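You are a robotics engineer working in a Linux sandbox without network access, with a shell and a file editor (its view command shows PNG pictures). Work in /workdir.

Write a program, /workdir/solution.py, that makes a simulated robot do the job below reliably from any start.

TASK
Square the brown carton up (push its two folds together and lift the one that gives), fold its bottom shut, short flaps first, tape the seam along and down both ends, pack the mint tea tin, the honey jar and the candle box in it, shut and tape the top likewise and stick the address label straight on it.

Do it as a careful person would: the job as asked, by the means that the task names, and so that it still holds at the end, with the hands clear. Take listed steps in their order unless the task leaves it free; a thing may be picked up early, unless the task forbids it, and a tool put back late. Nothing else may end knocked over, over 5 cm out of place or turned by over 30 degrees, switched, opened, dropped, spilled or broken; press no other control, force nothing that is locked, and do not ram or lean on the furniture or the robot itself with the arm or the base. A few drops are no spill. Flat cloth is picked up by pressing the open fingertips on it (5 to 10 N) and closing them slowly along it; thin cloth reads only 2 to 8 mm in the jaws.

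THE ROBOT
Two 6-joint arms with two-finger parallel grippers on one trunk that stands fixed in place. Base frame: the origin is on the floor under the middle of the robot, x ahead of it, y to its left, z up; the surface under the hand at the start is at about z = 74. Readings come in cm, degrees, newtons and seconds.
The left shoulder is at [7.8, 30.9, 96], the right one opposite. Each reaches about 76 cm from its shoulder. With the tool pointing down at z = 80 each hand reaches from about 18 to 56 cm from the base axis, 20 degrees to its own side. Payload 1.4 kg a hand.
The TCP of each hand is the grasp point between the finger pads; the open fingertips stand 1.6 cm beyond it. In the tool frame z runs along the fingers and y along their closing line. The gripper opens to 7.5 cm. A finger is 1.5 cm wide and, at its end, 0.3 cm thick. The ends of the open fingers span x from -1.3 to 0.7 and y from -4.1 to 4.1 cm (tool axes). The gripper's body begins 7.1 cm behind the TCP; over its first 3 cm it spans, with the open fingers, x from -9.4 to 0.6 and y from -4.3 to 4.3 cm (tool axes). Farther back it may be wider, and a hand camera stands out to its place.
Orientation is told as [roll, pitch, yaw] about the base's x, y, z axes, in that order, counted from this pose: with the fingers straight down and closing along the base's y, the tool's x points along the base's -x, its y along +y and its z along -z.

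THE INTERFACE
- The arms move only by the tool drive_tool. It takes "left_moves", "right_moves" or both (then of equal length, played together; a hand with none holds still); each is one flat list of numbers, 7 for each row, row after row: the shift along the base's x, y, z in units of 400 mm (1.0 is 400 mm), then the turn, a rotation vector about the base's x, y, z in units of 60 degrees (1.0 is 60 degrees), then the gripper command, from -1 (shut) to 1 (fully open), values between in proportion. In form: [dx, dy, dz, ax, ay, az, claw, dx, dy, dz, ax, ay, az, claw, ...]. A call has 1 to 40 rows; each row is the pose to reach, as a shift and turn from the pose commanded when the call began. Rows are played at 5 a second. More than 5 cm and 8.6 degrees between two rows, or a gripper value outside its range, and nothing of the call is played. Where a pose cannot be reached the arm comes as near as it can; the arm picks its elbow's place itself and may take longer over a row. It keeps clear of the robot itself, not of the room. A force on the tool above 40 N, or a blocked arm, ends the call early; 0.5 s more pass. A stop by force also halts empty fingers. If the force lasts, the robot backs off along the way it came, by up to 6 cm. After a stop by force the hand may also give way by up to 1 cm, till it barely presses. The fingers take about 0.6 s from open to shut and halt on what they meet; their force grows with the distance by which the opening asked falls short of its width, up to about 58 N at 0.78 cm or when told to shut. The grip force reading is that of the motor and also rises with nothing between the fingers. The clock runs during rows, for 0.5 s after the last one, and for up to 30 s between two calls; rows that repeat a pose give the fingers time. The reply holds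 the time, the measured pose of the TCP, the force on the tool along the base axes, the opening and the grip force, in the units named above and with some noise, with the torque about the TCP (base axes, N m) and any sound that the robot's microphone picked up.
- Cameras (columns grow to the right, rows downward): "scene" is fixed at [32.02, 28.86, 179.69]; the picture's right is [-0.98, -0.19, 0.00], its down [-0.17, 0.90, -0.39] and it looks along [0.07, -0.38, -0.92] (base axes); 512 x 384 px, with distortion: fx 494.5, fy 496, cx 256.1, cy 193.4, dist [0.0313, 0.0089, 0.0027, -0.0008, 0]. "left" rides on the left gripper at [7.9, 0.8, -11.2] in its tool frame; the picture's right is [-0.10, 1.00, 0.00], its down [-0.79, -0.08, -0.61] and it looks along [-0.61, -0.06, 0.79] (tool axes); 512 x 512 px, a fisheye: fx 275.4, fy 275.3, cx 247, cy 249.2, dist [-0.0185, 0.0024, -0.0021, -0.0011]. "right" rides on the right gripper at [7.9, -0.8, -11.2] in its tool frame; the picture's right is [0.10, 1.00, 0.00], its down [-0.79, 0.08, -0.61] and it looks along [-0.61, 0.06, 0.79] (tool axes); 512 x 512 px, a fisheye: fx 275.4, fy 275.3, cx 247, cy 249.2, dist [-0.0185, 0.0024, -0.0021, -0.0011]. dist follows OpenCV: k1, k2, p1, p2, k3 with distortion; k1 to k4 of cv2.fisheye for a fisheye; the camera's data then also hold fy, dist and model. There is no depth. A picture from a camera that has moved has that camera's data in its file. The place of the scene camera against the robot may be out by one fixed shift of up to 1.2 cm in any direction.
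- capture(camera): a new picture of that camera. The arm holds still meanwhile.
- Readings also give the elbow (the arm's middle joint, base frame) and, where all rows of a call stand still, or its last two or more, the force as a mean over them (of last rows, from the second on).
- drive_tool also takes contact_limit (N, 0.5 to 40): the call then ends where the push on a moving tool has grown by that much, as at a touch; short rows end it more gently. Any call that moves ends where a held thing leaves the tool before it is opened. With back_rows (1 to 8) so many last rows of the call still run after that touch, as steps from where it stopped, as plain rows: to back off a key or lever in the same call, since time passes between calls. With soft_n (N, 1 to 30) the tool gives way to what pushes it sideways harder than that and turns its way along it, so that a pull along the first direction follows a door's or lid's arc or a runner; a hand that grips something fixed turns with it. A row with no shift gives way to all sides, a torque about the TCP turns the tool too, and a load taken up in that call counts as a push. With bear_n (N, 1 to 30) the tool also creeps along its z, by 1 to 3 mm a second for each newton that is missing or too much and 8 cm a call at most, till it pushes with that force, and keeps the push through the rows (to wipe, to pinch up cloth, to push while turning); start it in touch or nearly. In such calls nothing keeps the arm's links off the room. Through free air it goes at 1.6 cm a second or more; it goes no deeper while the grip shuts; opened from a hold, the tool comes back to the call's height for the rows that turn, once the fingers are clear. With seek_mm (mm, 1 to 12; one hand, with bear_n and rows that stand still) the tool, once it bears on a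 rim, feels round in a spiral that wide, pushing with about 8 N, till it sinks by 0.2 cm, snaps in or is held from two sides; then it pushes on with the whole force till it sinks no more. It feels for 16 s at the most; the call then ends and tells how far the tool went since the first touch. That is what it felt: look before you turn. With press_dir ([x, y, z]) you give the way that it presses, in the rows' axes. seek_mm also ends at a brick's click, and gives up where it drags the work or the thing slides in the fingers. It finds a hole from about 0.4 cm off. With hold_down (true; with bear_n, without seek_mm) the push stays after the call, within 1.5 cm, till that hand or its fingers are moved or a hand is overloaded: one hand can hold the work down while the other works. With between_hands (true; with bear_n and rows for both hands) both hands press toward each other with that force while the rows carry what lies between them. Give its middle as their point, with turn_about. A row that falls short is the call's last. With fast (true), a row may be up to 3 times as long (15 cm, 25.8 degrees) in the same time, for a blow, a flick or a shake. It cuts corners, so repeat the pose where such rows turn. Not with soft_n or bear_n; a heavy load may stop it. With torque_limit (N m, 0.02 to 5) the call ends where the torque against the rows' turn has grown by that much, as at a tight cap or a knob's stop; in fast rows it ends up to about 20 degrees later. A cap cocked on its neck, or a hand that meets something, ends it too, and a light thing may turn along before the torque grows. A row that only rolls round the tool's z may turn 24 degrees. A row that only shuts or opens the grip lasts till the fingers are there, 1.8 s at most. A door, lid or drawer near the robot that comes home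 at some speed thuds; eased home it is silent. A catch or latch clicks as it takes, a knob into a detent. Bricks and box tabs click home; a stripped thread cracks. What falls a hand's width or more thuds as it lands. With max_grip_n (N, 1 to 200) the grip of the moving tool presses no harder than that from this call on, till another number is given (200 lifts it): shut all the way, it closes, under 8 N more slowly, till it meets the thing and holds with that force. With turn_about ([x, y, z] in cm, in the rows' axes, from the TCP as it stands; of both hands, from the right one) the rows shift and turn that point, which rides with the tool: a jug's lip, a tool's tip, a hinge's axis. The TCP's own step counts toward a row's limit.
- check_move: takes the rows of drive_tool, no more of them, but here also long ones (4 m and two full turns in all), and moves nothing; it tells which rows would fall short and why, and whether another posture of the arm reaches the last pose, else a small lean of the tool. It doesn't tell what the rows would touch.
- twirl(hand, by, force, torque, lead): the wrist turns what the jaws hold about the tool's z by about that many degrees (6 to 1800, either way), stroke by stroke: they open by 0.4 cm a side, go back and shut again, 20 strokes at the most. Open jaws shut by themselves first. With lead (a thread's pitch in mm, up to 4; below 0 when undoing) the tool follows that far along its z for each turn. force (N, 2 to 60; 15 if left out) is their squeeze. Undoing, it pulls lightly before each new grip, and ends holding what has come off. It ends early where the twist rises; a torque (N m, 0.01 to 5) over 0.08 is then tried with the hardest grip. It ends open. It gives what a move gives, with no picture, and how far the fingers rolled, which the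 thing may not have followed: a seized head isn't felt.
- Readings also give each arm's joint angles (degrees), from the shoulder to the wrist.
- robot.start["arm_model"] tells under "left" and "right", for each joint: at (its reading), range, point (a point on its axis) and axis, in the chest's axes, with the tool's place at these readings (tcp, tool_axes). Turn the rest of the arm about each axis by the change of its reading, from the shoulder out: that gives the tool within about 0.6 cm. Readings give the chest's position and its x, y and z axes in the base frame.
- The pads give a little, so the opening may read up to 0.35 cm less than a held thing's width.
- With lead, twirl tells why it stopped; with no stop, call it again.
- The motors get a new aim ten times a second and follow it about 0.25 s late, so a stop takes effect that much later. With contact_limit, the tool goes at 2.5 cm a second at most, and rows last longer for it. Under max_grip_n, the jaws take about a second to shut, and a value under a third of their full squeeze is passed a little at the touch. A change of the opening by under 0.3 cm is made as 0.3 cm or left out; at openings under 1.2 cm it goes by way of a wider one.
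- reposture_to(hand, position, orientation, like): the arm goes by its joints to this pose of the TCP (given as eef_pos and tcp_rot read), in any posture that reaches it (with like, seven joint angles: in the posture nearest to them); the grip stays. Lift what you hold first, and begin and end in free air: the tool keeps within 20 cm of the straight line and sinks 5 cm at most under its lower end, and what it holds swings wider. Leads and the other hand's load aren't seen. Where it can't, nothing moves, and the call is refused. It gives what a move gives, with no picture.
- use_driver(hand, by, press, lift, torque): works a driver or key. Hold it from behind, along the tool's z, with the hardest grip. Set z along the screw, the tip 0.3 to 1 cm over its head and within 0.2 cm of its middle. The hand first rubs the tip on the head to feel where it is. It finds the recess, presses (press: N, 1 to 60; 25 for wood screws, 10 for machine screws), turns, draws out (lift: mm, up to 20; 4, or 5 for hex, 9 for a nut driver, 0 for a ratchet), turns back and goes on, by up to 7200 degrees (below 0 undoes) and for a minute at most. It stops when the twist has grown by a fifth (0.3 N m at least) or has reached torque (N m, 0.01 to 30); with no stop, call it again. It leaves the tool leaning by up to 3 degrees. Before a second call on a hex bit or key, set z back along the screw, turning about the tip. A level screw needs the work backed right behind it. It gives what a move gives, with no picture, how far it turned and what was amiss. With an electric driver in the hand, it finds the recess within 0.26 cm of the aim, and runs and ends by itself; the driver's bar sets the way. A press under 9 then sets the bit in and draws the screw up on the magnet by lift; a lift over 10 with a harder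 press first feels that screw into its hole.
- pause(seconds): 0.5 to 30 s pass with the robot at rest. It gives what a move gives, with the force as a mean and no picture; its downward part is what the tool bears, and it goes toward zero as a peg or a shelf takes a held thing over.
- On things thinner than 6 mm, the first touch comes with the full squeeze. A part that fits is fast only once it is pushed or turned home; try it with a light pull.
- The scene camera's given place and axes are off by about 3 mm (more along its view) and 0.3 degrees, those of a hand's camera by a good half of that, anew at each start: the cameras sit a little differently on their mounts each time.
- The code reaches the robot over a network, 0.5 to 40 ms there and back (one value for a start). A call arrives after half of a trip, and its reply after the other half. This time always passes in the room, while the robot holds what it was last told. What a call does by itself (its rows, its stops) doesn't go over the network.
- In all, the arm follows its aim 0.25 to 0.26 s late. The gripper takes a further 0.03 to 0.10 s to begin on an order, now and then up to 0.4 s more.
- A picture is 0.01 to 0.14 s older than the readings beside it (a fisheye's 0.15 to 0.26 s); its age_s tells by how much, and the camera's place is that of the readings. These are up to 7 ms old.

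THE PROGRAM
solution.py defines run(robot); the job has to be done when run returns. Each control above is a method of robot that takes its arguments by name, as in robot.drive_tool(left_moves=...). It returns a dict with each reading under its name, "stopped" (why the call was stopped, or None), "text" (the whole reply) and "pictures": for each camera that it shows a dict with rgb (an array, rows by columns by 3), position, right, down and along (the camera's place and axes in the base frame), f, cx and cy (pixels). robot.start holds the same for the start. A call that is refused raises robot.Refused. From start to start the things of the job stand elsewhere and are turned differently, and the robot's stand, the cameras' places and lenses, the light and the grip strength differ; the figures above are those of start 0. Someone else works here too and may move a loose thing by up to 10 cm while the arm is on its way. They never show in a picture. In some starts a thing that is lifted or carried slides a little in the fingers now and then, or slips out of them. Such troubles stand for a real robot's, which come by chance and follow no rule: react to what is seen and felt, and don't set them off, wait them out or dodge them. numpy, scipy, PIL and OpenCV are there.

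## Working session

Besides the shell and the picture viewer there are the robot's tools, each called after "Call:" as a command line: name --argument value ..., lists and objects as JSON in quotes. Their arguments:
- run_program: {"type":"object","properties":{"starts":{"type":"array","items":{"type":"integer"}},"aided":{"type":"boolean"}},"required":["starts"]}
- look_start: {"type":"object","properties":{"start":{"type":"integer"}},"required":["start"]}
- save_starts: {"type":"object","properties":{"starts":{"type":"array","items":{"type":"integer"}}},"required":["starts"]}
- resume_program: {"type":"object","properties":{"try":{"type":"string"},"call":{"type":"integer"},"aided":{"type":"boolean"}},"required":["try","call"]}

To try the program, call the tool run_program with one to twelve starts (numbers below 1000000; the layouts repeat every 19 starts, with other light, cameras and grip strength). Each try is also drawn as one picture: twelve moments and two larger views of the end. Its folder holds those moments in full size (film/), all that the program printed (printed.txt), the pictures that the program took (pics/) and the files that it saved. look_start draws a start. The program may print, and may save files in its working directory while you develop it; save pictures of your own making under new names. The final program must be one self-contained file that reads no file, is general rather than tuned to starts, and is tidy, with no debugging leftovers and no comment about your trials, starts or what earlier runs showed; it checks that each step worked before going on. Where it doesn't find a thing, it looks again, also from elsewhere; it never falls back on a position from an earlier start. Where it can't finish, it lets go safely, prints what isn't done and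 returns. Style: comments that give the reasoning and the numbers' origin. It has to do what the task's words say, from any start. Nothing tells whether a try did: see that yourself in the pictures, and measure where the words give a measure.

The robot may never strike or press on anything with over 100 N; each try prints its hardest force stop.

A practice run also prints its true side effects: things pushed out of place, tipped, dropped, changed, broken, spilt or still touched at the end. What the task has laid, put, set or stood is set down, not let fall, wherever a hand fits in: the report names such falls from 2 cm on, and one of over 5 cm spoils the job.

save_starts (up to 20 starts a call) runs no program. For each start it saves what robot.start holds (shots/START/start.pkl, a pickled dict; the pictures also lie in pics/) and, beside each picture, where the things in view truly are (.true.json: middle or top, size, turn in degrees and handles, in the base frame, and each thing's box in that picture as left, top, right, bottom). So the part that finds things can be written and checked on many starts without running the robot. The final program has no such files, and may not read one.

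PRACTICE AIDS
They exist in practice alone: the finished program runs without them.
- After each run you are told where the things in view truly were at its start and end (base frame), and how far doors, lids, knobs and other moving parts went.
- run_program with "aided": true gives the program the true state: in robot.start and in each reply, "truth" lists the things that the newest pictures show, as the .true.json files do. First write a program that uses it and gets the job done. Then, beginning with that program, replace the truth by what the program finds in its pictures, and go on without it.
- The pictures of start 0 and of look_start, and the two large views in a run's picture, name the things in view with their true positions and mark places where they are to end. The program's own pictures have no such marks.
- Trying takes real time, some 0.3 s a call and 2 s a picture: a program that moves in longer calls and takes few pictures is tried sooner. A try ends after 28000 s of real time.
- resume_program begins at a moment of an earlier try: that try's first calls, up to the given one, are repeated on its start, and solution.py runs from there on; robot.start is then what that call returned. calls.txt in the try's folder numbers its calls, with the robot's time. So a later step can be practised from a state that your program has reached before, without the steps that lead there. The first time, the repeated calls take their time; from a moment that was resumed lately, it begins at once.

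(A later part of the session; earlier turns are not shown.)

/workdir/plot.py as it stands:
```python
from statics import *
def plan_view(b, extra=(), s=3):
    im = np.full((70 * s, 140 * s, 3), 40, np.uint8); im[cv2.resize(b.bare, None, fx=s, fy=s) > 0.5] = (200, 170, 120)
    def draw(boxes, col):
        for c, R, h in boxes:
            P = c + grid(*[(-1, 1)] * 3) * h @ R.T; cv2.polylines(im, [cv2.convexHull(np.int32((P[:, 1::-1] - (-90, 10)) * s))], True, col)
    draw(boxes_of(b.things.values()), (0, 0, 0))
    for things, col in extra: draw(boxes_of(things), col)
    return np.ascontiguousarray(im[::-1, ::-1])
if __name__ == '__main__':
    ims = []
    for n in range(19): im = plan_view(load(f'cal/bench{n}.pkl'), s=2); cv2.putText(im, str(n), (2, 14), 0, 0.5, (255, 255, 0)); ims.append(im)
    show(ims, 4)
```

```bash
cd /workdir && sed -n 150,399p src/dev.py
```

```text
def roll_path(C0, yaw0, E, yaw1, w=2.3):
    """clamp points, yaw and whether the carton bears on the table; E: the edge about which it rolls"""
    ey = rot(Z, yaw1) @ Y; P0 = C0 - Z * w; out = [(P0, yaw0, 0)]; E = V(*E[:2], TABLE)
    for back, up in ((7.85, 12.3 - w), (5.2 + w, 7.85)):
        r = math.hypot(back, up); a0 = -math.degrees(math.atan2(back, up))
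        arc = lambda a: E + (ey * math.sin(math.radians(a)) + Z * math.cos(math.radians(a))) * r
        out += [(out[-1][0] + Z * 2.5, out[-1][1], 0), (arc(a0) + Z * 2.5, yaw1, 0)] + [(arc(a0 + a), yaw1, 1) for a in range(0, 91, 15)]
    return out
CORNERS = np.array([(x, y, 1.6) for x in (-1.0, 0.4) for y in (-0.3, 0.3)])
def reach_of(R, n): return ((CORNERS - TIP) @ R.T @ n).max()

def steady_turn(a, points, frames, gap, things, work, prefer=None, at=TIP, want=12):
    points, frames = np.array(points), np.array(frames)
    def score(Rs, keep):
        RR = frames[None] @ Rs[:, None]; q, m = a.solve(points[None] - RR @ at, RR); m = m.min(1)
        s = -np.maximum(2 - 2 * m / want, 0) ** 2 + (0 if prefer is None else prefer(Rs)); s[m < 1] = -99
        ok = np.argsort(-s)[:keep]; ok = ok[s[ok] > -99]
        if not len(ok): return -99, None, 0, 0
        c = np.min([clearance(a, q[ok, i], gap, things, work[i]) for i in range(len(points))], 0)
        tot = s[ok] - 9 * np.maximum(2 - c, 0) ** 2; i = tot.argmax()
        return tot[i], Rs[ok[i]], m[ok[i]], c[i]
    best = score(GRID, 500); rng = np.random.default_rng(0)
    if best[1] is not None:
        for sd in (5, 2.5): best = max(best, score(from_rotvec(rng.normal(0, sd, (80, 3))) @ best[1], 80), key=lambda b: b[0])
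    return best
def roll_path(C0, yaw0, M, yaw1, w=2.3):
    ey = rot(Z, yaw1) @ Y; out = [(C0 - Z * w, yaw0, 0)]; M = V(*M[:2], TABLE)
    for back, up in ((7.85, 12.3 - w), (5.2 + w, 7.85)):
        r = math.hypot(back, up); a0 = -math.degrees(math.atan2(back, up))
        arc = lambda a: (ey * math.sin(math.radians(a)) + Z * math.cos(math.radians(a))) * r
        for a1 in (a0, a0 + 45):
            E = M - ey * ((arc(a1) + arc(a1 + 45)) @ ey) / 2
            out += [(out[-1][0] + Z * 2, out[-1][1], 0), (E + arc(a1) + Z * 2, yaw1, 0)] + [(E + arc(a1 + a), yaw1, 1) for a in (0, 15, 30, 45)]
    return out

def fork_poses(E, ex, lean, flip, phis, b0=28, b1=70, play=0.4, gap=7.5):
    ey = np.cross(Z, ex); out = []
    for ph in phis:
        Rc = np.column_stack([ex, ey, Z]) @ rot(X, -ph); be = math.radians(b0 + (b1 - b0) * ph / 90)
        K = E + Rc @ V(0, -15.7 - play, 17.3 + play); A = K - Rc[:, 2] * gap * math.sin(be); B = K + Rc[:, 1] * gap * math.cos(be)
        y = unit(B - A) * flip; z = rot(unit(B - A), lean) @ np.cross(unit(B - A), ex); R = np.column_stack([np.cross(y, z), y, z])
        out.append((tip((A + B) / 2, R), carton_boxes(E + Rc @ V(0, -7.85, 12.3), Rc, (90, 90))))
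    return out
def best_fork(b, E, ex, T, hands=HANDS, **kw):
    best = (-99,)
    for h in hands:
        a = b.arm[h]; o = b.arm[other(h)]
        for flip in (1, -1):
            for lean in range(-50, 51, 10):
                P = fork_poses(E, ex, lean, flip, (0, 30, 60, 90), **kw); q, m = a.solve(np.array([p[0][0] for p in P]), np.array([p[0][1] for p in P]))
                if m.min() < 0: continue
                c = min(clearance(a, x, 7.5, T, p[1])[0] for x, p in zip(q, P)); s = min(m.min() / 6, 2) + 3 * min(c, 2) - abs(lean) / 50
                best = max(best, (s, h, flip, lean, m.min(), c))
    return best
def press_poses(C0, yaw0, C1, yaw1, at, r, n=5):
    out = []
    for t in np.linspace(0, 1, n):
        Rc = rot(Z, yaw0 + (yaw1 - yaw0) * t); out.append(tip(C0 + (C1 - C0) * t + Rc @ at, Rc @ r))
    return out

def fork_pose(E, ex, ph, par, play=0.4, gap=7.5):
    """par: angle of the closing line to the top, its skew along the edge, lean about it, flip"""
    be, sk, lean = np.radians(par[..., :3]).T; Rc = np.column_stack([ex, np.cross(Z, ex), Z]) @ rot(X, -ph)
    R = Rc @ turns(0, be) @ turns(2, sk) @ turns(1, lean) @ R_DOWN @ turns(2, np.radians(par[..., 3]))
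    g = gap * np.cos(sk) / 2
    mid = E + np.stack([0 * g, -15.7 - play + g * np.cos(be), 17.3 + play - g * np.sin(be)], -1) @ Rc.T
    return mid - R @ TIP, R
def fork_plan(a, E, ex, T):
    phis = (0, 20, 45, 70, 90); best = (999,)
    for flip in (0, 180):
        G = grid(range(20, 75, 5), range(-30, 31, 10), range(-50, 51, 10), [flip]); st = []
        for ph in phis:
            Rc = np.column_stack([ex, np.cross(Z, ex), Z]) @ rot(X, -ph)
            st.append((*fork_pose(E, ex, ph, G), -(G[:, 1] / 30) ** 2 - (G[:, 2] / 60) ** 2 - ((G[:, 0] - 45) / 30) ** 2, 7.5, T, carton_boxes(E + Rc @ V(0, -7.85, 12.3), Rc, (90, 90))))
        ks, m, c, loss = thread(a, st, 3)
        if ks is not None and loss < best[0]: best = (loss, m, c, G[ks])
    if best[0] == 999: return best
    return best[:3] + (best[3], [fork_pose(E, ex, ph, V(*[np.interp(ph, phis, v) for v in best[3].T])) for ph in range(0, 91, 3)])

def pair(b, paths, things, work, prefer=None):
    """Tool orientations for two fingertip paths that are run together."""
    R, info = {}, {}; n = len(paths['left'])
    for h in ('right', 'left', 'right', 'left'):
        o = other(h); a = b.arm[o]
        if o in R: extra = [arm_boxes(a, a.solve(*tip(p, r))[0], 0) for p, r in zip(paths[o], R[o])]
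        else:
            ms = [unit(unit((p - q) * V(1, 1, 0)) + Y * 0.7 * SIDE[o]) for p, q in zip(paths[o], paths[h])]
            extra = [[box((p + q) / 2 + m * 19, (40, 60, 60), np.column_stack([m, np.cross(Z, m), Z]))] for m, p, q in zip(ms, paths[o], paths[h])]
        R[h], *info[h] = track(b.arm[h], paths[h], 0, [things + e for e in extra], work, prefer, stiff=3)
        if R[h] is None: raise Unreachable(h)
    for h in HANDS: print('  pair', h, R[h][0][:, 2], R[h][-1][:, 2], R[h][0][:, 0], 'margin %.0f clear %.1f' % tuple(info[h]))
    return R
def spread(b, C, Rc, T, n, half, flaps, to=-60, r=6.2, F=4):
    As = (20, -5, -30, to); arc = lambda h, a: flap_arc(C, n[h], half, a, r, -1)
    k = 0 if half > 10 else 1
    work = lambda a: carton_boxes(C, Rc, [min(a, 0) if i == k else f for i, f in enumerate(flaps)], (90, 90))
    R = pair(b, {h: [arc(h, a) for a in As] for h in HANDS}, T, [work(a) for a in As])
    S = {h: Slerp(As[::-1], Rot.from_matrix(np.array(R[h][::-1]))) for h in HANDS}; turn = lambda h, a: S[h](a).as_matrix()
    for h in ('right', 'left'):
        p, r0 = tip(arc(h, As[0]), turn(h, As[0])); travel(b, h, p + Z * 3.5, r0, T + work(0), g=0)
    push = lambda h, a: -(n[h] * math.cos(math.radians(a)) - Z * math.sin(math.radians(a))) * F * np.clip((6 - a) / 18, 0, 1)
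    for seg in ((20, 20, 12, 6), (0, -6, -12, -18), (-24, -30, -36, -42), np.r_[-48, -54, [to] * 30], (-50, -40, -30)):
        f = 0 if seg[0] == -50 else 1
        both(b, {h: [arc(h, a) for a in seg] for h in HANDS}, {h: [turn(h, a) for a in seg] for h in HANDS}, {h: [push(h, a) * f for a in seg] for h in HANDS}, step=0.7)
    lift_off(b, 4); b.angles()

GOODS = {'mint tea tin': V(5, 5, 6.8), 'honey jar': V(5, 5, 6.4), 'candle box': V(9, 4.6, 5)}
FLOOR = 74.75
def pack_options(a, name, P0, yaw0, C, Rc, slot, turn, things, others, n=12000, keep=500):
    """Random grasps and set-downs; slot: (u, v) ranges; turn: yaw of the item in the carton."""
    rng = np.random.default_rng(0); size = GOODS[name]; U = lambda lo, hi: rng.uniform(lo, hi, n); rad = np.radians
    quarter = lambda: {'honey jar': U(0, 360), 'mint tea tin': 90 * rng.integers(0, 4, n), 'candle box': 180 * rng.integers(0, 2, n)}[name]
    lean = U(-45, 45); G = turns(2, rad(quarter())) @ turns(1, rad(lean)) @ R_DOWN
    deep = U(1.3, 2.0); along = U(-1, 1) * (size[0] - 5) * 0.35
    g = np.stack([along, 0 * along, size[2] - deep], -1) - G @ TIP
    R0 = rot(Z, yaw0); base0 = P0 - Z * size[2] / 2
    tilt, az = U(0, 1) * 16, U(0, 2 * np.pi)
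    R1 = turns(2, az) @ turns(0, rad(tilt)) @ turns(2, -az) @ Rc @ turns(2, rad(quarter() + turn))
    u, v = U(*slot[0]), U(*slot[1]); base1 = C + np.stack([u, v, FLOOR - C[2] + 2.3 * np.sin(rad(tilt))], -1) @ Rc.T
    p0, p1 = base0 + g @ R0.T, base1 + np.einsum('nij,nj->ni', R1, g)
    (q0, m0), (q1, m1), (q2, m2) = a.solve(p0, R0 @ G), a.solve(p1, R1 @ G), a.solve(p1 + Z * 4, R1 @ G)
    m = np.minimum(np.minimum(m0, m1), m2); loss = np.maximum(2 - m / 4, 0) ** 2 + (tilt / 12) ** 2 + (lean / 50) ** 2 + (2 - deep)
    i = np.flatnonzero(m > 1)[:keep * 3]
    if not len(i): return None
    gap = size[1] + 1.0
    c = clearance(a, q1[i], gap, things + others); k = np.argsort(loss[i] + 9 * np.maximum(1.5 - c, 0) ** 2)[:60]; i, c = i[k], c[k]
    c = np.minimum(c, clearance(a, q2[i], gap, things + others))
    tot = loss[i] + 9 * np.maximum(1.5 - c, 0) ** 2; k = tot.argmin(); j = i[k]
    return dict(loss=tot[k], c=c[k], m=m[j], tilt=tilt[j], lean=lean[j], deep=deep[j], u=u[j], v=v[j], p0=p0[j], R0=R0 @ G[j], p1=p1[j], R1=R1[j] @ G[j], g=g[j], G=G[j], item=R1[j], n=(m > 1).sum())

def search(cost, lo, hi, n=3000, rounds=4, seed=0):
    """Random search that narrows round the best few."""
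    rng = np.random.default_rng(seed); lo, hi = V(*lo), V(*hi); x = rng.uniform(lo, hi, (n, len(lo))); f = cost(x)
    for i in range(rounds):
        k = np.argsort(f)[:max(2, 24 >> i)]; x, f = x[k], f[k]
        y = np.clip(x[rng.integers(len(x), size=240)] + rng.normal(0, 1, (240, len(lo))) * np.minimum(hi - lo, 90) * 0.12 * 0.65 ** i, lo, hi)
        x, f = np.vstack([x, y]), np.r_[f, cost(y)]
    return x[f.argmin()], f.min()
def pack_plan(a, name, P0, yaw0, C, Rc, slot, things, work, turn=0):
    size = GOODS[name]; step = {'honey jar': 1, 'mint tea tin': 90, 'candle box': 180}[name]; gap = size[1] + 1.0; rad = np.radians
    def poses(x):
        j0, j1, lean, deep, along, tu, tv, u, v = x.T
        G = turns(2, rad(np.round(j0 / step) * step)) @ turns(1, rad(lean)) @ R_DOWN
        g = np.stack([along, 0 * along, size[2] - deep], -1) - G @ TIP
        R0 = rot(Z, yaw0); R1 = Rc @ turns(0, rad(tu)) @ turns(1, rad(tv)) @ turns(2, rad(np.round(j1 / step) * step + turn))
        base = C + np.stack([u, v, FLOOR - C[2] + size[1] / 2 * np.sin(rad(abs(tu))) + size[0] / 2 * np.sin(rad(abs(tv)))], -1) @ Rc.T
        return (P0 - Z * size[2] / 2 + g @ R0.T, R0 @ G), (base + np.einsum('nij,nj->ni', R1, g), R1 @ G), G, g
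    info = {}
    def cost(x):
        (p0, R0), (p1, R1), G, g = poses(x); S = [a.solve(p, R) for p, R in ((p0, R0), (p0 + Z * 6, R0), (p1, R1), (p1 + Z * 3, R1))]
        m = np.min([s[1] for s in S], 0); f = np.maximum(2 - m / 4, 0) ** 2 + (x[:, 5] ** 2 + x[:, 6] ** 2) / 150 + (x[:, 2] / 50) ** 2 + (2.2 - x[:, 3]) + (x[:, 4] / 2) ** 2
        i = np.argsort(f)[:400]; i = i[m[i] > 1]; out = f + 999
        if len(i):
            c = np.min([clearance(a, S[k][0][i], gap, w) for k, w in ((0, things), (2, work), (3, work))], 0); shell = grid([-1, 0, 1], [-1, 0, 1], [0.3, 0.6, 1]) * size * V(.5, .5, 1) * (V(.8, .8, 1) if step == 1 else 1)
            c = np.minimum(c, 0.5 + box_distance(p1[i, None] + (shell - g[i, None]) @ G[i] @ R1[i].transpose(0, 2, 1), work).min(1))
            out[i] = f[i] + 9 * np.maximum(1.5 - c, 0) ** 2; info.update(c=c[0], m=m[0])
        return out
    e = (size[0] - 5) * 0.5
    x, f = search(cost, (-180, -180, -45, 1.3, -e, -15, -15, slot[0][0], slot[1][0]), (180, 180, 45, 2.2, e, 15, 15, slot[0][1], slot[1][1]), 8000, 6); cost(x[None])
    print('  pack', name, x.round(1), 'loss %.1f c %.1f m %.0f' % (f, info['c'], info['m']))
    (p0, R0), (p1, R1), G, g = poses(x[None])
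    pts = grid([-1, 1], [-1, 1], [0, 0.5, 1]) * (size - V(2, 2, 2)) * V(.5, .5, 1) + Z
    return dict(pick=(p0[0], R0[0]), place=(p1[0], R1[0]), gap=gap, held=np.c_[(pts - g[0]) @ G[0], np.full(len(pts), 1.15)], up=G[0].T @ Z,
                box=box(C + Rc @ V(x[7], x[8], FLOOR - C[2] + size[2] / 2), size, Rc @ rot(Z, turn)))
def descent(a, o, work):
    """poses from high above the carton down to the set-down"""
    p, R = o['place']; rng = np.random.default_rng(0); st = []; a.held = o['held']
    for z in (3, 6, 9, 12, 15, 18):
        k = (z - 3) / 15; n = 1 if z == 3 else 500; s = rng.random((n, 1))
        Rs = from_rotvec(rng.normal(0, 1, (n, 3)) * s * 30 * k ** 0.7) @ R; P = p + Z * z + rng.normal(0, 1, (n, 3)) * s * V(4, 4, 0) * k ** 0.7
        tilt = np.degrees(np.arccos(np.clip((Rs @ o['up'])[:, 2], -1, 1)))
        st.append((P, Rs, -(tilt / 25) ** 2, o['gap'], work, ()))
    ks, m, c, loss = thread(a, st, 6, 250); a.held = None
    print('  descent m %.0f c %.1f' % (m, c), [int(np.degrees(np.arccos((s[1][k] @ o['up'])[2]))) for s, k in zip(st, ks)])
    return [(s[0][k], s[1][k]) for s, k in zip(st, ks)][::-1]
def pack(b, name, P0, yaw0, C, Rc, slot, T, W):
    h = 'left'; a = b.arm[h]; o = pack_plan(a, name, P0, yaw0, C, Rc, slot, T, W); D = descent(a, o, W); p, R = o['pick']; gap = o['gap']
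    travel(b, h, p + Z * 4, R, T + W + [box(P0, GOODS[name], rot(Z, yaw0))], g=min(7.5, gap + 0.8)); b.go(h, p, R, step=0.8, hold=2)
    b.go(h, g=0, hold=6, max_grip_n=20); b.go(h, p + Z * 6, R, step=1.5); a.held = o['held']; a.g = 0; a.load = (2, V(0, 0, 3))
    show = lambda: print('     ', b.truth.get(name), a.gap)
    g0 = a.gap; travel(b, h, *D[0], T + W, g=0); show()
    b.play({h: b.through(h, D[1:], step=1.2, rstep=4)}); show()
    b.go(h, *o['place'], step=0.5, hold=2); show(); a.held = a.load = None
    b.go(h, g=gap, hold=4); show(); b.capture(h)
    b.play({h: b.through(h, D[::-1], step=1.5, rstep=5)}); show(); b.angles()
    return o['box']

def carton_parts(C, R, up, low=(90, 90, 90, 90)):
    """flap angles in the order left, right, near, far"""
    out = []
    for i, (k, s) in enumerate(((0, -1), (0, 1), (1, -1), (1, 1))):
        half, span = ((LEN / 2, WID), (WID / 2, LEN))[k]; n, t, u = s * R[:, k], R[:, 1 - k], R[:, 2]
        out.append(box(C + n * half, (CARD, span + CARD, HGT), np.column_stack([n, t, u])))
        for e, ang in ((1, up[i]), (-1, low[i])):
            a = math.radians(ang); d = e * u * math.cos(a) - n * math.sin(a)
            out.append(box(C + n * half + e * u * HGT / 2 + d * FLAP / 2, (CARD, span, FLAP), np.column_stack([np.cross(t, d), t, d])))
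    return out
def normal_push(n, a): return n * math.cos(math.radians(a)) - Z * math.sin(math.radians(a))
def shorts(b, C, Rc, T, up, ends, v=2.0, r=5.8, F=3.5):
    n = {'left': Rc[:, 0], 'right': -Rc[:, 0]}; a0 = min(up[:2]) - 18
    As = (a0, 0, 50, 100, 130, 155); ang = lambda h, a: min(a, ends[h]); arc = lambda h, a: flap_arc(C, n[h], 11.2, ang(h, a), r, 1, Rc[:, 1] * v)
    work = lambda a: carton_parts(C, Rc, [max(up[0], ang('left', a)), max(up[1], ang('right', a)), up[2], up[3]])
    R = pair(b, {h: [arc(h, a) for a in As] for h in HANDS}, T, [work(a) for a in As])
    S = {h: Slerp(As, Rot.from_matrix(np.array(R[h]))) for h in HANDS}; turn = lambda h, a: S[h](min(a, 155)).as_matrix()
    for h in ('right', 'left'): travel(b, h, *tip(arc(h, a0), turn(h, a0)), T + work(a0), g=0)
    push = lambda h, a: normal_push(n[h], ang(h, a)) * F * np.clip((a - min(up[:2]) + 6) / 18, 0, 1)
    for seg in (range(int(a0), -10, 6), range(-10, 40, 6), range(40, 100, 6), range(100, 156, 6), [156] * 35):
        both(b, {h: [arc(h, a) for a in seg] for h in HANDS}, {h: [turn(h, a) for a in seg] for h in HANDS}, {h: [push(h, a) for a in seg] for h in HANDS}, step=0.8)
    h = 'right'; b.play({h: b.through(h, [tip(arc(h, a), turn(h, a)) for a in (140, 120, 100, 80, 60)], step=1)}); b.angles()
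def long_flap(b, C, Rc, T, h, i, up, u, brace, r=6.2, F=5, to=90, lean=1):
    o = other(h); A = b.arm[o]; n = Rc[:, 1] * (1 if i == 2 else -1); arc = lambda a: flap_arc(C, n, 7.7, a, r, 1, Rc[:, 0] * u)
    a0 = up[i] - 18; As = (a0, 10, 50, 90); work = lambda a: carton_parts(C, Rc, [max(a, x) if k == i else x for k, x in enumerate(up)])
    Rs, m, c = track(b.arm[h], [arc(a) for a in As], 0, T + arm_boxes(A, A.q, 0), [work(a) for a in As])
    print('  turn', h, Rs[0][:, 2], Rs[-1][:, 2], Rs[0][:, 0], 'margin %.0f clear %.1f' % (m, c))
    S = Slerp(As, Rot.from_matrix(np.array(Rs))); turn = lambda a: S(np.clip(a, a0, 90)).as_matrix()
    travel(b, h, *tip(arc(a0), turn(a0)), T + work(a0), g=0)
    al = list(np.arange(a0, to + 1, 5.0)) + [to] * 6
    b.stroke({h: [b.rows(h, [tip(arc(a), turn(a))], F=F * np.clip((a - up[i]) / 100, 0, 1) * normal_push(n, a))[0] for a in al]}, [h])
    return [b.rows(h, [tip(arc(a), turn(a))])[0] for a in range(to, 25, -5)]

def hold_both(b, C, Rc, T, up, u=-6, gap=4.5, F=10):
    """the open left hand presses both long flaps shut"""
    h = 'left'; a = b.arm[h]; top = C + Rc[:, 0] * u + Z * 5.15
    cands = [Rc @ rot(Y, -l) @ rot(Z, f) @ R_DOWN for l in range(10, 55, 5) for f in (0, 180)]
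    s, R, m, c = best_turn(a, [top, top + Z * 6], gap, T, cands=cands, prefer=lambda Rs: -3 * abs(Rs[:, 2, 2] + 0.82)); print('  hold', R[:, 2], m, c)
    travel(b, h, *tip(top + Z * 6.5, R), T + carton_parts(C, Rc, up), g=gap)
    zs = np.linspace(6, 0, 13); b.stroke({h: [b.rows(h, [tip(top + Z * z, R)], F=-Z * min(F, 3 + (6 - z) * 1.3))[0] for z in zs]}, [], chunk=5)
    b.play({h: [(a.aim, gap, -Z * F)] * 3}); b.angles()

GLEAN = 18
GR = R_DOWN @ rot(Z, 180) @ rot(Y, GLEAN)     # tool axes in the gun's frame
def gun_pose(P, s, el):
    hd = math.cos(math.radians(el)) * s + math.sin(math.radians(el)) * Z
    u = -hd; w = np.cross(Z, s); G = np.column_stack([u, np.cross(w, u), w])
    return P + G @ (HP - ROLLER), G @ GR
def gun_balls():
    B = [(3.7 + 3 * math.cos(a), 0.75 + 3 * math.sin(a), 0, 2.8) for a in np.arange(8) * math.pi / 4]
    B += [(u, -1.7, -0.6, 1.6) for u in (-14, -11, -8)] + [(10, -2, w, 1.5) for w in (-1.3, 1.3)] + [(14.15, -5.05, w, 1.2) for w in (-1.5, 1.5)]
    B = np.array(B); B[:, :3] = (B[:, :3] - HP) @ GR; return B
def roller_of(a): p, R = a.pose; return p + R @ ((ROLLER - HP) @ GR)
def roll(b, C, ex, pts, step=1.0, extra=None, **kw):
    """pts: (u, z, el, Fu, Fz)"""
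    rows = []; a = b.arm['right']; prev = a.goal
    for u, z, el, fu, fz in pts:
        pose = gun_pose(C + ex * u + Z * z, -ex, el); F = ex * fu + Z * fz
        arm = pose[1] @ ((ROLLER - HP) @ GR) / 100
        rows += b.rows('right', interp(prev, pose, step, 3), F=np.r_[F, np.cross(arm, F)]); prev = pose
    b.play({'right': rows, **(extra or {})}, **kw); d = roller_of(a) - C
    print('     roller', V(d @ ex, d @ np.cross(Z, ex), d[2]), 'want', pts[-1])
```

View /workdir/start0/pics/000_scene.png

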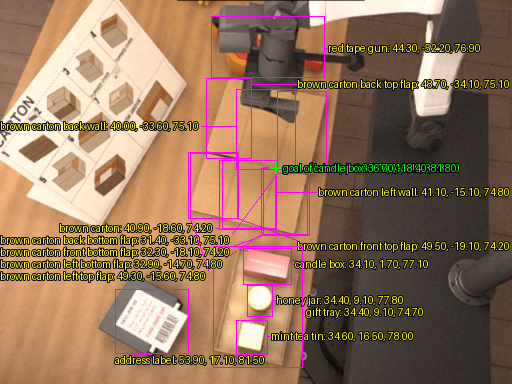

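```bash
cd /workdir && grep -n "^def \|^[A-Z_]* *=" src/dev.py | head -60; sed -n '/^def turn_poses/,/^def /p' src/dev.py; sed -n '/^def flap_arc/,/^def /p' src/dev.py;  sed -n '/^def take_gun18/,/^def /p' src/dev.py; ls src; ls runs | tail -30 | tr '\n' ' '
```

```text
4:def things18(gun=True):
12:def travel(b, h, p, R, things, g=None, **kw):
19:def both(b, tips, R, F=None, step=1.0, g=None, hold=0, **kw):
29:def standing(b, s=1):
33:def turn_poses(C0, yaw0, C1, yaw1, gam, flip, e0, e1, u=0, n=6, depth=1.5):
43:def true_carton(b):
51:def other(h): return 'left' if h == 'right' else 'right'
52:def pair_turns(b, tips, T, work, gap=0, prefer=None):
63:def flap_arc(C, n, half, a, r=5.8, side=1, along=V(0, 0, 0)):
66:def folder(b, C, Rc, T, n, half, As, work, start, side=1, r=5.8, shift=0, prefer=None):
72:def lift_off(b, d=5):
75:def folder(b, C, Rc, T, n, half, As, work, start, side=1, r=5.8, prefer=None, dry=False):
88:def tip_of(a, goal=False): p, R = a.goal if goal else a.pose; return p + R @ TIP
89:def fold_long(b, C, Rc, T, h, n, u, brace, start, r=6.2, F=5.5):
103:HP = V(-5.5, -1.7, -0.6)
104:def gun_balls(hp=HP):
108:def take_gun18(b, T):
116:def roller_of(a, hp=HP): p, R = a.pose; return p + R @ ((ROLLER - hp) * V(1, -1, -1))
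117:def roll(b, C, ex, pts, step=1.0, extra=None, **kw):
127:def gun_boxes(p, R, hp=HP):
130:def flip_path(C0, yaw0, C1, yaw1, v=5.0, w=2.3, sink=0.8):
139:def flip_turns(b, path, T, limit=45):
151:def roll_path(C0, yaw0, E, yaw1, w=2.3):
159:CORNERS = np.array([(x, y, 1.6) for x in (-1.0, 0.4) for y in (-0.3, 0.3)])
160:def reach_of(R, n): return ((CORNERS - TIP) @ R.T @ n).max()
162:def steady_turn(a, points, frames, gap, things, work, prefer=None, at=TIP, want=12):
176:def roll_path(C0, yaw0, M, yaw1, w=2.3):
186:def fork_poses(E, ex, lean, flip, phis, b0=28, b1=70, play=0.4, gap=7.5):
194:def best_fork(b, E, ex, T, hands=HANDS, **kw):
205:def press_poses(C0, yaw0, C1, yaw1, at, r, n=5):
211:def fork_pose(E, ex, ph, par, play=0.4, gap=7.5):
218:def fork_plan(a, E, ex, T):
230:def pair(b, paths, things, work, prefer=None):
243:def spread(b, C, Rc, T, n, half, flaps, to=-60, r=6.2, F=4):
257:GOODS = {'mint tea tin': V(5, 5, 6.8), 'honey jar': V(5, 5, 6.4), 'candle box': V(9, 4.6, 5)}
258:FLOOR = 74.75
259:def pack_options(a, name, P0, yaw0, C, Rc, slot, turn, things, others, n=12000, keep=500):
281:def search(cost, lo, hi, n=3000, rounds=4, seed=0):
289:def pack_plan(a, name, P0, yaw0, C, Rc, slot, things, work, turn=0):
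315:def descent(a, o, work):
326:def pack(b, name, P0, yaw0, C, Rc, slot, T, W):
338:def carton_parts(C, R, up, low=(90, 90, 90, 90)):
348:def normal_push(n, a): return n * math.cos(math.radians(a)) - Z * math.sin(math.radians(a))
349:def shorts(b, C, Rc, T, up, ends, v=2.0, r=5.8, F=3.5):
360:def long_flap(b, C, Rc, T, h, i, up, u, brace, r=6.2, F=5, to=90, lean=1):
371:def hold_both(b, C, Rc, T, up, u=-6, gap=4.5, F=10):
380:GLEAN = 18
381:GR = R_DOWN @ rot(Z, 180) @ rot(Y, GLEAN)     # tool axes in the gun's frame
382:def gun_pose(P, s, el):
386:def gun_balls():
390:def roller_of(a): p, R = a.pose; return p + R @ ((ROLLER - HP) @ GR)
391:def roll(b, C, ex, pts, step=1.0, extra=None, **kw):
def turn_poses(C0, yaw0, C1, yaw1, gam, flip, e0, e1, u=0, n=6, depth=1.5):
    out=[]
    for t in np.linspace(0,1,n):
        ph=90*t; Rz=rot(Z,yaw0+(yaw1-yaw0)*t); Rc=Rz@rot(X,-ph)
        C=C0+(C1-C0)*t; C[2]=74+12.3*math.sin(math.radians(ph))+7.85*math.cos(math.radians(ph))
        e=e0+(e1-e0)*t; Rf=Rc@rot(X,-e)
        p=C+Rc@V(u,-4.8,7.7)+Rf@V(0,depth-7.5,0)
        z=rot(Z,gam)@Y; y=Z*flip
        out.append((p,Rf@np.column_stack([np.cross(y,z),y,z]),C.copy(),Rc))
    return out
def true_carton(b):
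def flap_arc(C, n, half, a, r=5.8, side=1, along=V(0, 0, 0)):
    """n: inward normal of the wall; side 1: outer face"""
    a = math.radians(a); return C + along - n * half + Z * HGT / 2 + (Z * math.cos(a) + n * math.sin(a)) * r + (Z * math.sin(a) - n * math.cos(a)) * 0.4 * side
def folder(b, C, Rc, T, n, half, As, work, start, side=1, r=5.8, shift=0, prefer=None):
def take_gun18(b, T):
    a = b.arm['right']; h = 'right'; com = V(8.5, -2, -0.3)
    travel(b, h, V(35.1, -51.7, 88), R_DOWN, T, g=6)
    b.go(h, (35.1, -51.7, 76.3), step=2); b.go(h, g=0, hold=3, max_grip_n=200)
    a.load = (4.2, com * V(-1, -1, 1)); b.go(h, (35.1, -51.7, 79.3), step=1.5); b.go(h, (39.5, -57.5, 79.3), rpy(0, 0, 45))
    b.go(h, (39.5, -57.5, 76.3), step=1); a.load = None; b.go(h, g=6, hold=2); b.go(h, (39.5, -57.5, 88.3))
    b.jgo(h, (39.0, -56.2, 88.3), rpy(0, 0, 225)); b.go(h, (39.0, -56.2, 76.3), step=2); b.go(h, g=0, hold=3)
    a.load = (4.2, com); a.held = gun_balls(); b.go(h, (39.0, -56.2, 92)); b.angles()
def roller_of(a, hp=HP): p, R = a.pose; return p + R @ ((ROLLER - hp) * V(1, -1, -1))
__pycache__
base0.py
bot.py
cam.py
dev.py
exp.py
geo.py
kin.py
kin_old.py
071_start18 072_start18 073_start18 074_start18 075_start18 076_start18 077_start18 078_start1 078_start12 078_start18 078_start7 079_start0 079_start1 079_start2 079_start3 079_start4 079_start5 079_start6 079_start7 079_start8 079_start9 080_start10 080_start11 080_start12 080_start13 080_start14 080_start15 080_start16 080_start17 080_start18 
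```

```bash
cd /workdir && python3 plot.py && ls runs/077* && cat runs/077*/printed.txt | head -30
```

```text
calls.txt
film
film.png
log.pkl
out.txt
pics
pics.pkl
printed.txt
solution.py
state_end.pkl
state_laid.pkl
state_over.pkl
wall 57
```

View /workdir/v/a.png

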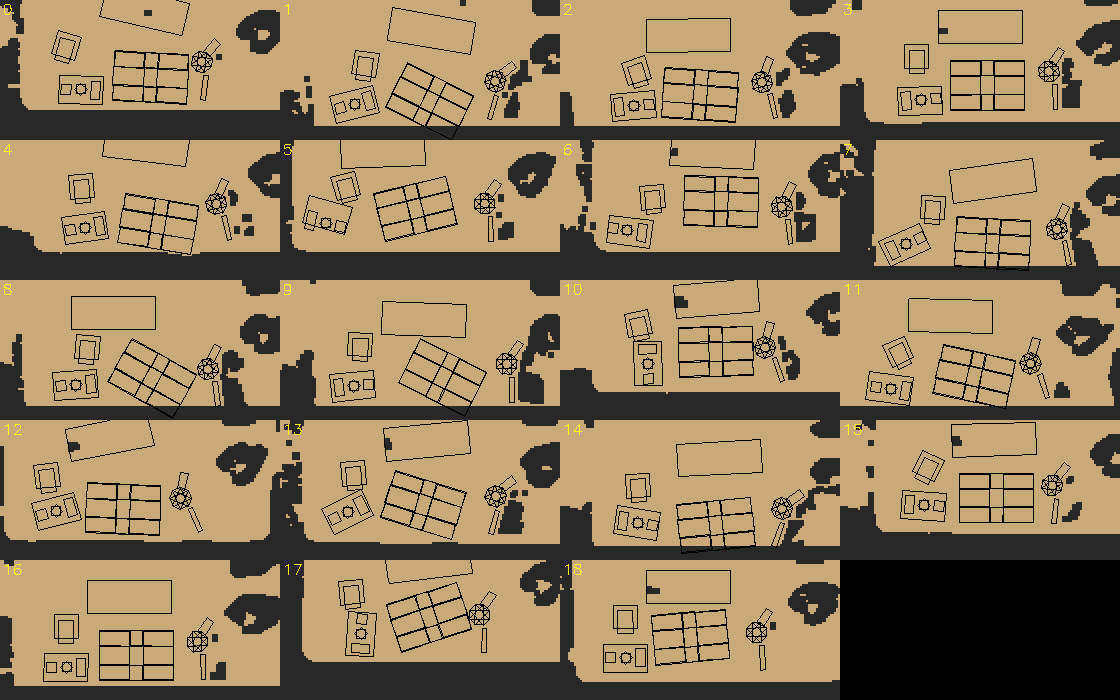

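```bash
cd /workdir && sed -n 75,102p src/dev.py; wc -c runs/077*/solution.py; cat src/exp.py | head -50; for i in $(seq 20 77); do d=$(ls -d runs/0$(printf %02d $i)_*|head -1); echo -n "$i:$(wc -l < $d/out.txt 2>/dev/null):$(ls $d | grep state_ | sed 's/state_//;s/.pkl//' | tr '\n' ',') "; done
```

```text
def folder(b, C, Rc, T, n, half, As, work, start, side=1, r=5.8, prefer=None, dry=False):
    arc = lambda h, a: flap_arc(C, n[h], half, a, r, side)
    push = lambda h, a: side * (n[h] * math.cos(math.radians(a)) - Z * math.sin(math.radians(a)))
    S = {}
    for h in HANDS:
        wall = [box(C + n[h] * 11 + Z * 12, (21, 30, 30), np.column_stack([n[h], np.cross(Z, n[h]), Z]))]
        Rs, m, c = track(b.arm[h], [arc(h, a) for a in As], 0, T, [w + wall for w in work], prefer)
        print('  turn', h, [R[:, 2].round(2).tolist() for R in Rs[::len(Rs) - 1]], Rs[0][:, 0], 'margin %.0f clear %.1f' % (m, c))
        i = np.argsort(As); S[h] = Slerp(np.array(As)[i], Rot.from_matrix(np.array(Rs)[i]))
    turn = lambda h, a: S[h](np.clip(a, min(As), max(As))).as_matrix()
    if dry: return
    for h in ('right', 'left'): travel(b, h, *tip(arc(h, As[0]), turn(h, As[0])), T + start, g=0)
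    return lambda *A, F=0: both(b, {h: [arc(h, a) for a in A] for h in HANDS}, {h: [turn(h, a) for a in A] for h in HANDS}, {h: [push(h, a) * F for a in A] for h in HANDS}, step=0.6)
def tip_of(a, goal=False): p, R = a.goal if goal else a.pose; return p + R @ TIP
def fold_long(b, C, Rc, T, h, n, u, brace, start, r=6.2, F=5.5):
    """h folds the flap with inward normal n; the other hand stays and adds the reaction to its force `brace`."""
    o = other(h); A = b.arm[o]; arc = lambda a: flap_arc(C, n, 7.7, a, r, 1, Rc[:, 0] * u)
    As = (-20, 20, 55, 90); far = 1 if n @ Rc[:, 1] < 0 else 0
    def work(a):
        w = carton_boxes(C, Rc, (90, max(a, 0))); s = list(start); k = 10 if far else 7
        s[k] = w[k]; return s
    Rs, m, c = track(b.arm[h], [arc(a) for a in As], 0, T + arm_boxes(A, A.q, 0), [work(a) for a in As])
    print('  turn', h, Rs[0][:, 2], Rs[-1][:, 2], Rs[0][:, 0], 'margin %.0f clear %.1f' % (m, c))
    S = Slerp(As, Rot.from_matrix(np.array(Rs))); turn = lambda a: S(np.clip(a, -20, 90)).as_matrix()
    travel(b, h, *tip(arc(-20), turn(-20)), T + start, g=0)
    for seg in ((-10, -2), (4, 10, 16), (22, 28, 34), (40, 46, 52, 58), (64, 70, 76, 82, 88)):
        f = [F * np.clip((a + 6) / 18, 0, 1) for a in seg]; push = [x * (n * math.cos(math.radians(a)) - Z * math.sin(math.radians(a))) for x, a in zip(f, seg)]
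        b.play({h: [b.rows(h, [tip(arc(a), turn(a))], F=p)[0] for a, p in zip(seg, push)], o: [(A.aim, A.g, brace - p * V(1, 1, 0)) for p in push]}); b.angles()
358 runs/077_start18/solution.py
from dev import *
ROOM = [box((60, 0, 73), (90, 200, 18)), box((0, 0, 84), (31.6, 90, 8.4)), box((-4.6, 0, 115), (7, 7, 60)), box((-3, 0, 146), (20, 26, 16)), box((62, -17, 87.3), (1, 66, 32.8), rot(Y, 36))]
PARK = {h: fk(h, V(-35, -10, 98, 72, 90, 0)) for h in HANDS}
def views(b, h, n, seed):
    a = b.arm[h]; rng = np.random.default_rng(seed); s = SIDE[h]
    q = rng.uniform((-25, -20, 45, -40, 35, -105), (65, 60, 140, 75, 145, 105), (20000, 6)); p, R = fk(h, q)
    ok = (p[:, 2] > 86) & (p[:, 2] < 104) & (p[:, 0] > 24) & (p[:, 0] < 52) & (R[:, 2, 2] < -0.2) & (p[:, 1] * s > -25)
    q, p, R = q[ok], p[ok], R[ok]; eye = p + R @ V(7.9, 0, -11.2)
    d = V(62, -15, 82) - eye; d /= np.linalg.norm(d, axis=1)[:, None]
    ok = np.einsum('ni,ni->n', R @ unit(V(-0.35, 0, 0.94)), d) > 0.72; q = q[ok]
    q = q[clearance(a, q, 0, ROOM) > 3.5][:n]; out = [a.aim]; q = list(q)
    while q: out.append(q.pop(int(np.argmin([abs(x - out[-1]).max() for x in q]))))
    return out[1:]
def run(robot):
    b = Bot(robot)
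    try:
        for h in HANDS: travel(b, h, *PARK[h], ROOM, g=0)
        b.capture('scene')
        for h in HANDS:
            for q in views(b, h, 30, 1):
                try: travel(b, h, *fk(h, q), ROOM, g=0)
                except (Unreachable, Stopped) as e: print('skip', e); continue
                b.go(h, hold=1); c = b.capture(h); c.dirs = b.arm[h].dirs.copy(); c.cmdq = ik(h, *b.arm[h].cmd)[0]
            travel(b, h, *PARK[h], ROOM)
    finally: b.save()
20:43:notch,sq, 21:32: 22:35: 23:41: 24:31:clamp,sq, 25:24: 26:36:up, 27:19:up, 28:23:up, 29:19:short, 30:61:short,spread,up, 31:30:held,long, 32:21:short, 33:35:short, 34:28:held,long, 35:25:held,long, 36:21:gun,hold, 37:18:top,wall, 38:15:top, 39:32:down,end, 40:43: 41:34:off, 42:16: 43:20: 44:40:cut,end,taped, 45:24:brace, 46:33:brace,cut,taped, 47:43:cut,taped, 48:41:clamp,upright, 49:98: 50:43:clamp, 51:54:clamp,upright, 52:56:clamp,upright, 53:75: 54:26: 55:114:c2, 56:114: 57:155: 58:121: 59:81: 60:55: 61:61: 62:21: 63:29:fork, 64:22: 65:28: 66:23:end, 67:10:end, 68:22:end, 69:24:end, 70:3: 71:49:end, 72:54:end, 73:49:end,short, 74:82:end, 75:73:end,ready,top,wall, 76:36:end,label, 77:26:end,laid,over, 
```

```bash
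cd /workdir && for i in 10 14 16 18 19 20 21 22 23 24; do d=$(ls -d runs/0$(printf %02d $i)_*|head -1); echo "$d $(wc -c < $d/solution.py) $(wc -l < $d/out.txt 2>/dev/null)"; done; cut -c1-200 runs/020*/out.txt | head -44; cut -c1-200 runs/035*/out.txt
```

```text
runs/010_start18 358 29
runs/014_start18 358 14
runs/016_start18 358 16
runs/018_start18 358 38
runs/019_start18 358 38
runs/020_start18 358 43
runs/021_start18 358 32
runs/022_start18 358 35
runs/023_start18 358 41
runs/024_start18 358 31
[30]  r 45.2 -36.4 80.6 e -0.1 0.0 -0.1 r -0 1 -0 F -1 0 2
     rb=-0 lb=-0 Bb=-0 fb=0 lt=2 rt=-0 lw=32 rw=32 Bw=148 ('bro', [42.6, -10.7, 74.2], -79.0, 0) ('red', [40.6, -50.0, 76.9], 0.0, 0)
[31]  r 47.8 -39.0 84.4 e 0.7 -0.7 -0.6 r -2 -1 -1 F -6 3 -0
[32]  r 46.7 -33.2 83.9 e -0.3 0.0 0.2 r 0 1 1 F 6 -3 -1
     rb=-0 lb=-0 Bb=-0 fb=0 lt=2 rt=-0 Bt=0 rw=33 lw=33 Bw=147 ('bro', [42.7, -10.7, 74.2], -79.0, 0)
[34] 60 r 45.5 -27.3 87.9 e -0.1 -0.8 0.1 r -1 0 0 F 7 -5 1
     rb=-0 lb=-0 Bb=-0 fb=0 lt=2 rt=-0 Bt=0 lw=58 rw=58 Bw=122 ('bro', [43.0, -10.7, 74.2], -78.0, 0)
[35] 80 r 44.8 -23.3 89.7 e 0.2 -1.4 0.0 r -2 -1 0 F 5 -6 3 gap 4.33
     rb=-0 lb=-0 Bb=-0 fb=0 lt=2 rt=-0 Bt=0 lw=74 rw=74 Bw=106 ('bro', [43.1, -10.7, 74.3], -77.0, 1)
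[36] 86 r 44.5 -22.0 89.9 e 0.2 -1.5 0.0 r -2 -1 0 F 6 -6 4 gap 4.38
     lb=-0 rb=-0 Bb=-0 fb=0 lt=2 rt=-0 Bt=0 lw=80 rw=80 Bw=100 ('bro', [43.1, -10.7, 74.3], -77.0, 1)
[38]  l 37.7 2.0 75.6 e 0.3 -0.2 -0.0 r -1 -0 0 F 4 -3 -2
     lb=-0 rb=-0 Bb=-0 fb=0 lt=2 rt=-0 Bt=0 lw=77 rw=77 Bw=103 ('bro', [43.0, -9.6, 74.2], -77.0, 1)
[39]  l 37.6 2.5 77.3 e -0.7 0.7 -0.8 r 1 2 -0 F 4 -1 -4
     lb=-0 rb=-0 Bb=-0 fb=0 lt=2 rt=-0 Bt=0 lw=72 rw=72 Bw=108 ('bro', [42.3, -7.9, 74.7], -76.0, 2)
[40]  l 36.8 6.5 93.3 e 0.4 -0.1 0.1 r -0 -1 -0 F -0 -0 -2
   !! None ['heard: thud']
     Bb=0 rb=-0 lb=0 fb=0 Bt=0 rt=-0 lt=1 Bw=148 rw=32 lw=32 ('bro', [40.8, -3.1, 74.9], -76.0, 4)
[41]  l 36.0 22.0 98.0 e 0.3 0.0 -0.2 r 0 0 1 F -2 0 -1
MARK notch call 41
[42] 108 r 43.6 -17.3 89.2 e 0.1 -0.1 -0.8 r -1 -0 1 F 7 -1 1
     Bb=0 rb=-0 fb=0 lb=0 Bt=0 rt=-0 lt=1 Bw=148 rw=32 lw=32 ('bro', [40.8, -3.1, 74.9], -76.0, 4)
[43] 90 r 44.3 -21.1 90.0 e 0.1 -0.3 -0.8 r -1 -0 0 F -7 1 1
     Bb=0 rb=-0 fb=0 lb=0 Bt=0 rt=-0 Bw=148 rw=32 lw=32 ('bro', [40.8, -3.1, 74.9], -76.0, 4)
[44]  r 44.9 -24.1 93.0 e 0.4 -0.3 -0.2 r -0 -1 -1 F -6 0 -1
     Bb=0 rb=-0 fb=0 Bt=0 rt=-0 Bw=148 rw=32 ('bro', [40.8, -3.1, 74.9], -76.0, 4)
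[45]  r 45.8 -24.4 82.7 e -0.1 0.0 0.2 r -0 0 0 F 1 0 1
[46] 114 r 41.8 -8.4 88.6 e -0.1 -0.5 -1.0 r -2 0 0 F 0 -1 2
     Bb=0 lb=0 fb=0 rb=-0 Bt=0 lt=1 rt=-0 Bw=156 lw=24 rw=24 ('bro', [40.8, -2.7, 74.9], -76.0, 4)
[47] 90 r 43.0 -13.4 90.0 e 0.0 -0.3 -0.9 r -1 0 -0 F -6 0 -0
     Bb=0 rb=-0 fb=0 lb=0 Bt=0 rt=-0 lt=1 Bw=156 rw=24 lw=24 ('bro', [40.8, -2.7, 74.9], -76.0, 4)
[48]  r 43.7 -16.3 93.0 e 0.5 -0.1 -0.4 r -0 -0 -0 F -1 0 -2
     Bb=0 rb=-0 fb=0 lb=0 Bt=0 rt=-0 lt=1 Bw=156 rw=24 lw=24 ('bro', [40.8, -2.7, 74.9], -76.0, 4)
MARK sq call 48
[49]  r 46.0 -24.9 81.0 e -0.4 -0.1 -0.1 r 0 1 0 F 0 -1 2
[50] 120 r 41.5 -6.9 87.9 e -0.1 -0.5 -1.0 r -2 1 0 F -0 0 2
     lb=0 fb=0 Bb=0 rb=-0 lt=0 Bt=0 rt=-0 lw=16 Bw=164 rw=16 ('bro', [40.7, -2.4, 75.0], -76.0, 4)
[51] 90 r 43.0 -13.0 90.0 e 0.0 -0.2 -0.9 r -1 0 0 F -5 0 -0
     Bb=0 rb=-0 fb=0 lb=0 Bt=0 rt=-0 lt=0 Bw=164 rw=16 lw=16 ('bro', [40.7, -2.4, 75.0], -76.0, 4)
[52]  r 43.7 -15.9 93.0 e 0.5 -0.0 -0.6 r -0 -0 -1 F -0 0 -2
     Bb=0 rb=-0 fb=0 lb=0 Bt=0 rt=-0 lt=0 Bw=164 rw=16 lw=16 ('bro', [40.7, -2.4, 75.0], -76.0, 4)
[53]  r 46.1 -25.4 79.0 e -0.7 -0.1 -0.1 r 0 1 -0 F -1 -0 2
     rb=-0 Bb=0 fb=0 rt=-0 Bt=0 ft=0 rw=12 Bw=168 ('bro', [40.8, -2.0, 75.7], -78.0, 8) ('red', [40.6, -50.0, 76.9], 0.0, 0)
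[96]  l 46.2 -8.0 92.3 e 0.2 0.1 -0.1 r 0 -0 0 F -10 4 -2
[96]  r 33.0 -14.5 92.7 e -0.2 0.2 -0.1 r 1 0 0 F 0 0 13
     fb=90 lb=99 rb=95 ft=6 th=87 [29.9, -16.1, 86.4] -64.0 90
  turn left [ 0.16 -0.75 -0.64] [ 0.16 -0.75 -0.64] [-0.65  0.41 -0.64] margin 38 clear 2.2
[97] via1 l 45.5 -6.9 97.7 e -0.7 0.1 0.0 r 1 1 -1 F 4 -2 2
[98]  l 43.8 -7.7 98.2 e -0.2 -0.2 -0.4 r 1 1 -0 F 8 -3 2
[98]  r 33.0 -14.5 92.7 e -0.1 0.2 -0.1 r 1 0 1 F -2 -2 12
     fb=90 Bb=3 lb=99 rb=95 ft=5 th=87 [30.0, -16.1, 86.4] -64.0 90
[99]  l 42.1 -8.6 98.1 e 0.5 0.2 -0.3 r 0 -0 1 F 11 -1 2
[99]  r 33.0 -14.5 92.7 e 0.2 0.0 -0.0 r 0 -0 0 F -5 -3 13
     fb=90 Bb=12 lb=99 rb=95 ft=5 th=87 [30.0, -16.1, 86.4] -64.0 90
[100]  l 40.4 -9.4 97.4 e 1.5 0.7 0.2 r 1 -2 2 F 11 0 4
[100]  r 33.0 -14.5 92.7 e 0.1 0.1 -0.1 r 0 -0 0 F -6 -4 13
     fb=90 Bb=17 lb=99 rb=95 ft=5 th=87 [30.0, -16.1, 86.4] -64.0 90
[101]  l 38.7 -10.2 95.7 e 1.0 0.3 0.6 r -0 -2 1 F 8 -0 5
[101]  r 33.0 -14.5 92.7 e 0.0 0.2 -0.0 r 1 -0 0 F -3 -2 14
     fb=90 Bb=48 lb=99 rb=95 ft=5 th=87 [30.0, -16.1, 86.4] -64.0 90
[102]  l 37.7 -10.7 92.7 e 0.2 0.1 -0.1 r 0 -0 1 F 0 1 8
[102]  r 33.0 -14.5 92.7 e -0.1 0.2 -0.1 r 1 0 0 F -1 -1 13
     fb=90 Bb=90 lb=99 rb=95 ft=5 th=87 [30.0, -16.1, 86.4] -64.0 90
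MARK held call 104
[105]  l 40.4 -9.4 97.7 e 0.2 -0.0 0.1 r -0 -1 0 F -6 4 -2
[105]  r 30.3 -15.8 97.7 e -0.0 0.1 0.0 r 0 -0 0 F -0 1 -2
     fb=53 Bb=53 lb=99 rb=95 ft=2 Bt=2 th=87 [30.3, -15.9, 86.4] -64.0 90
MARK long call 106
```

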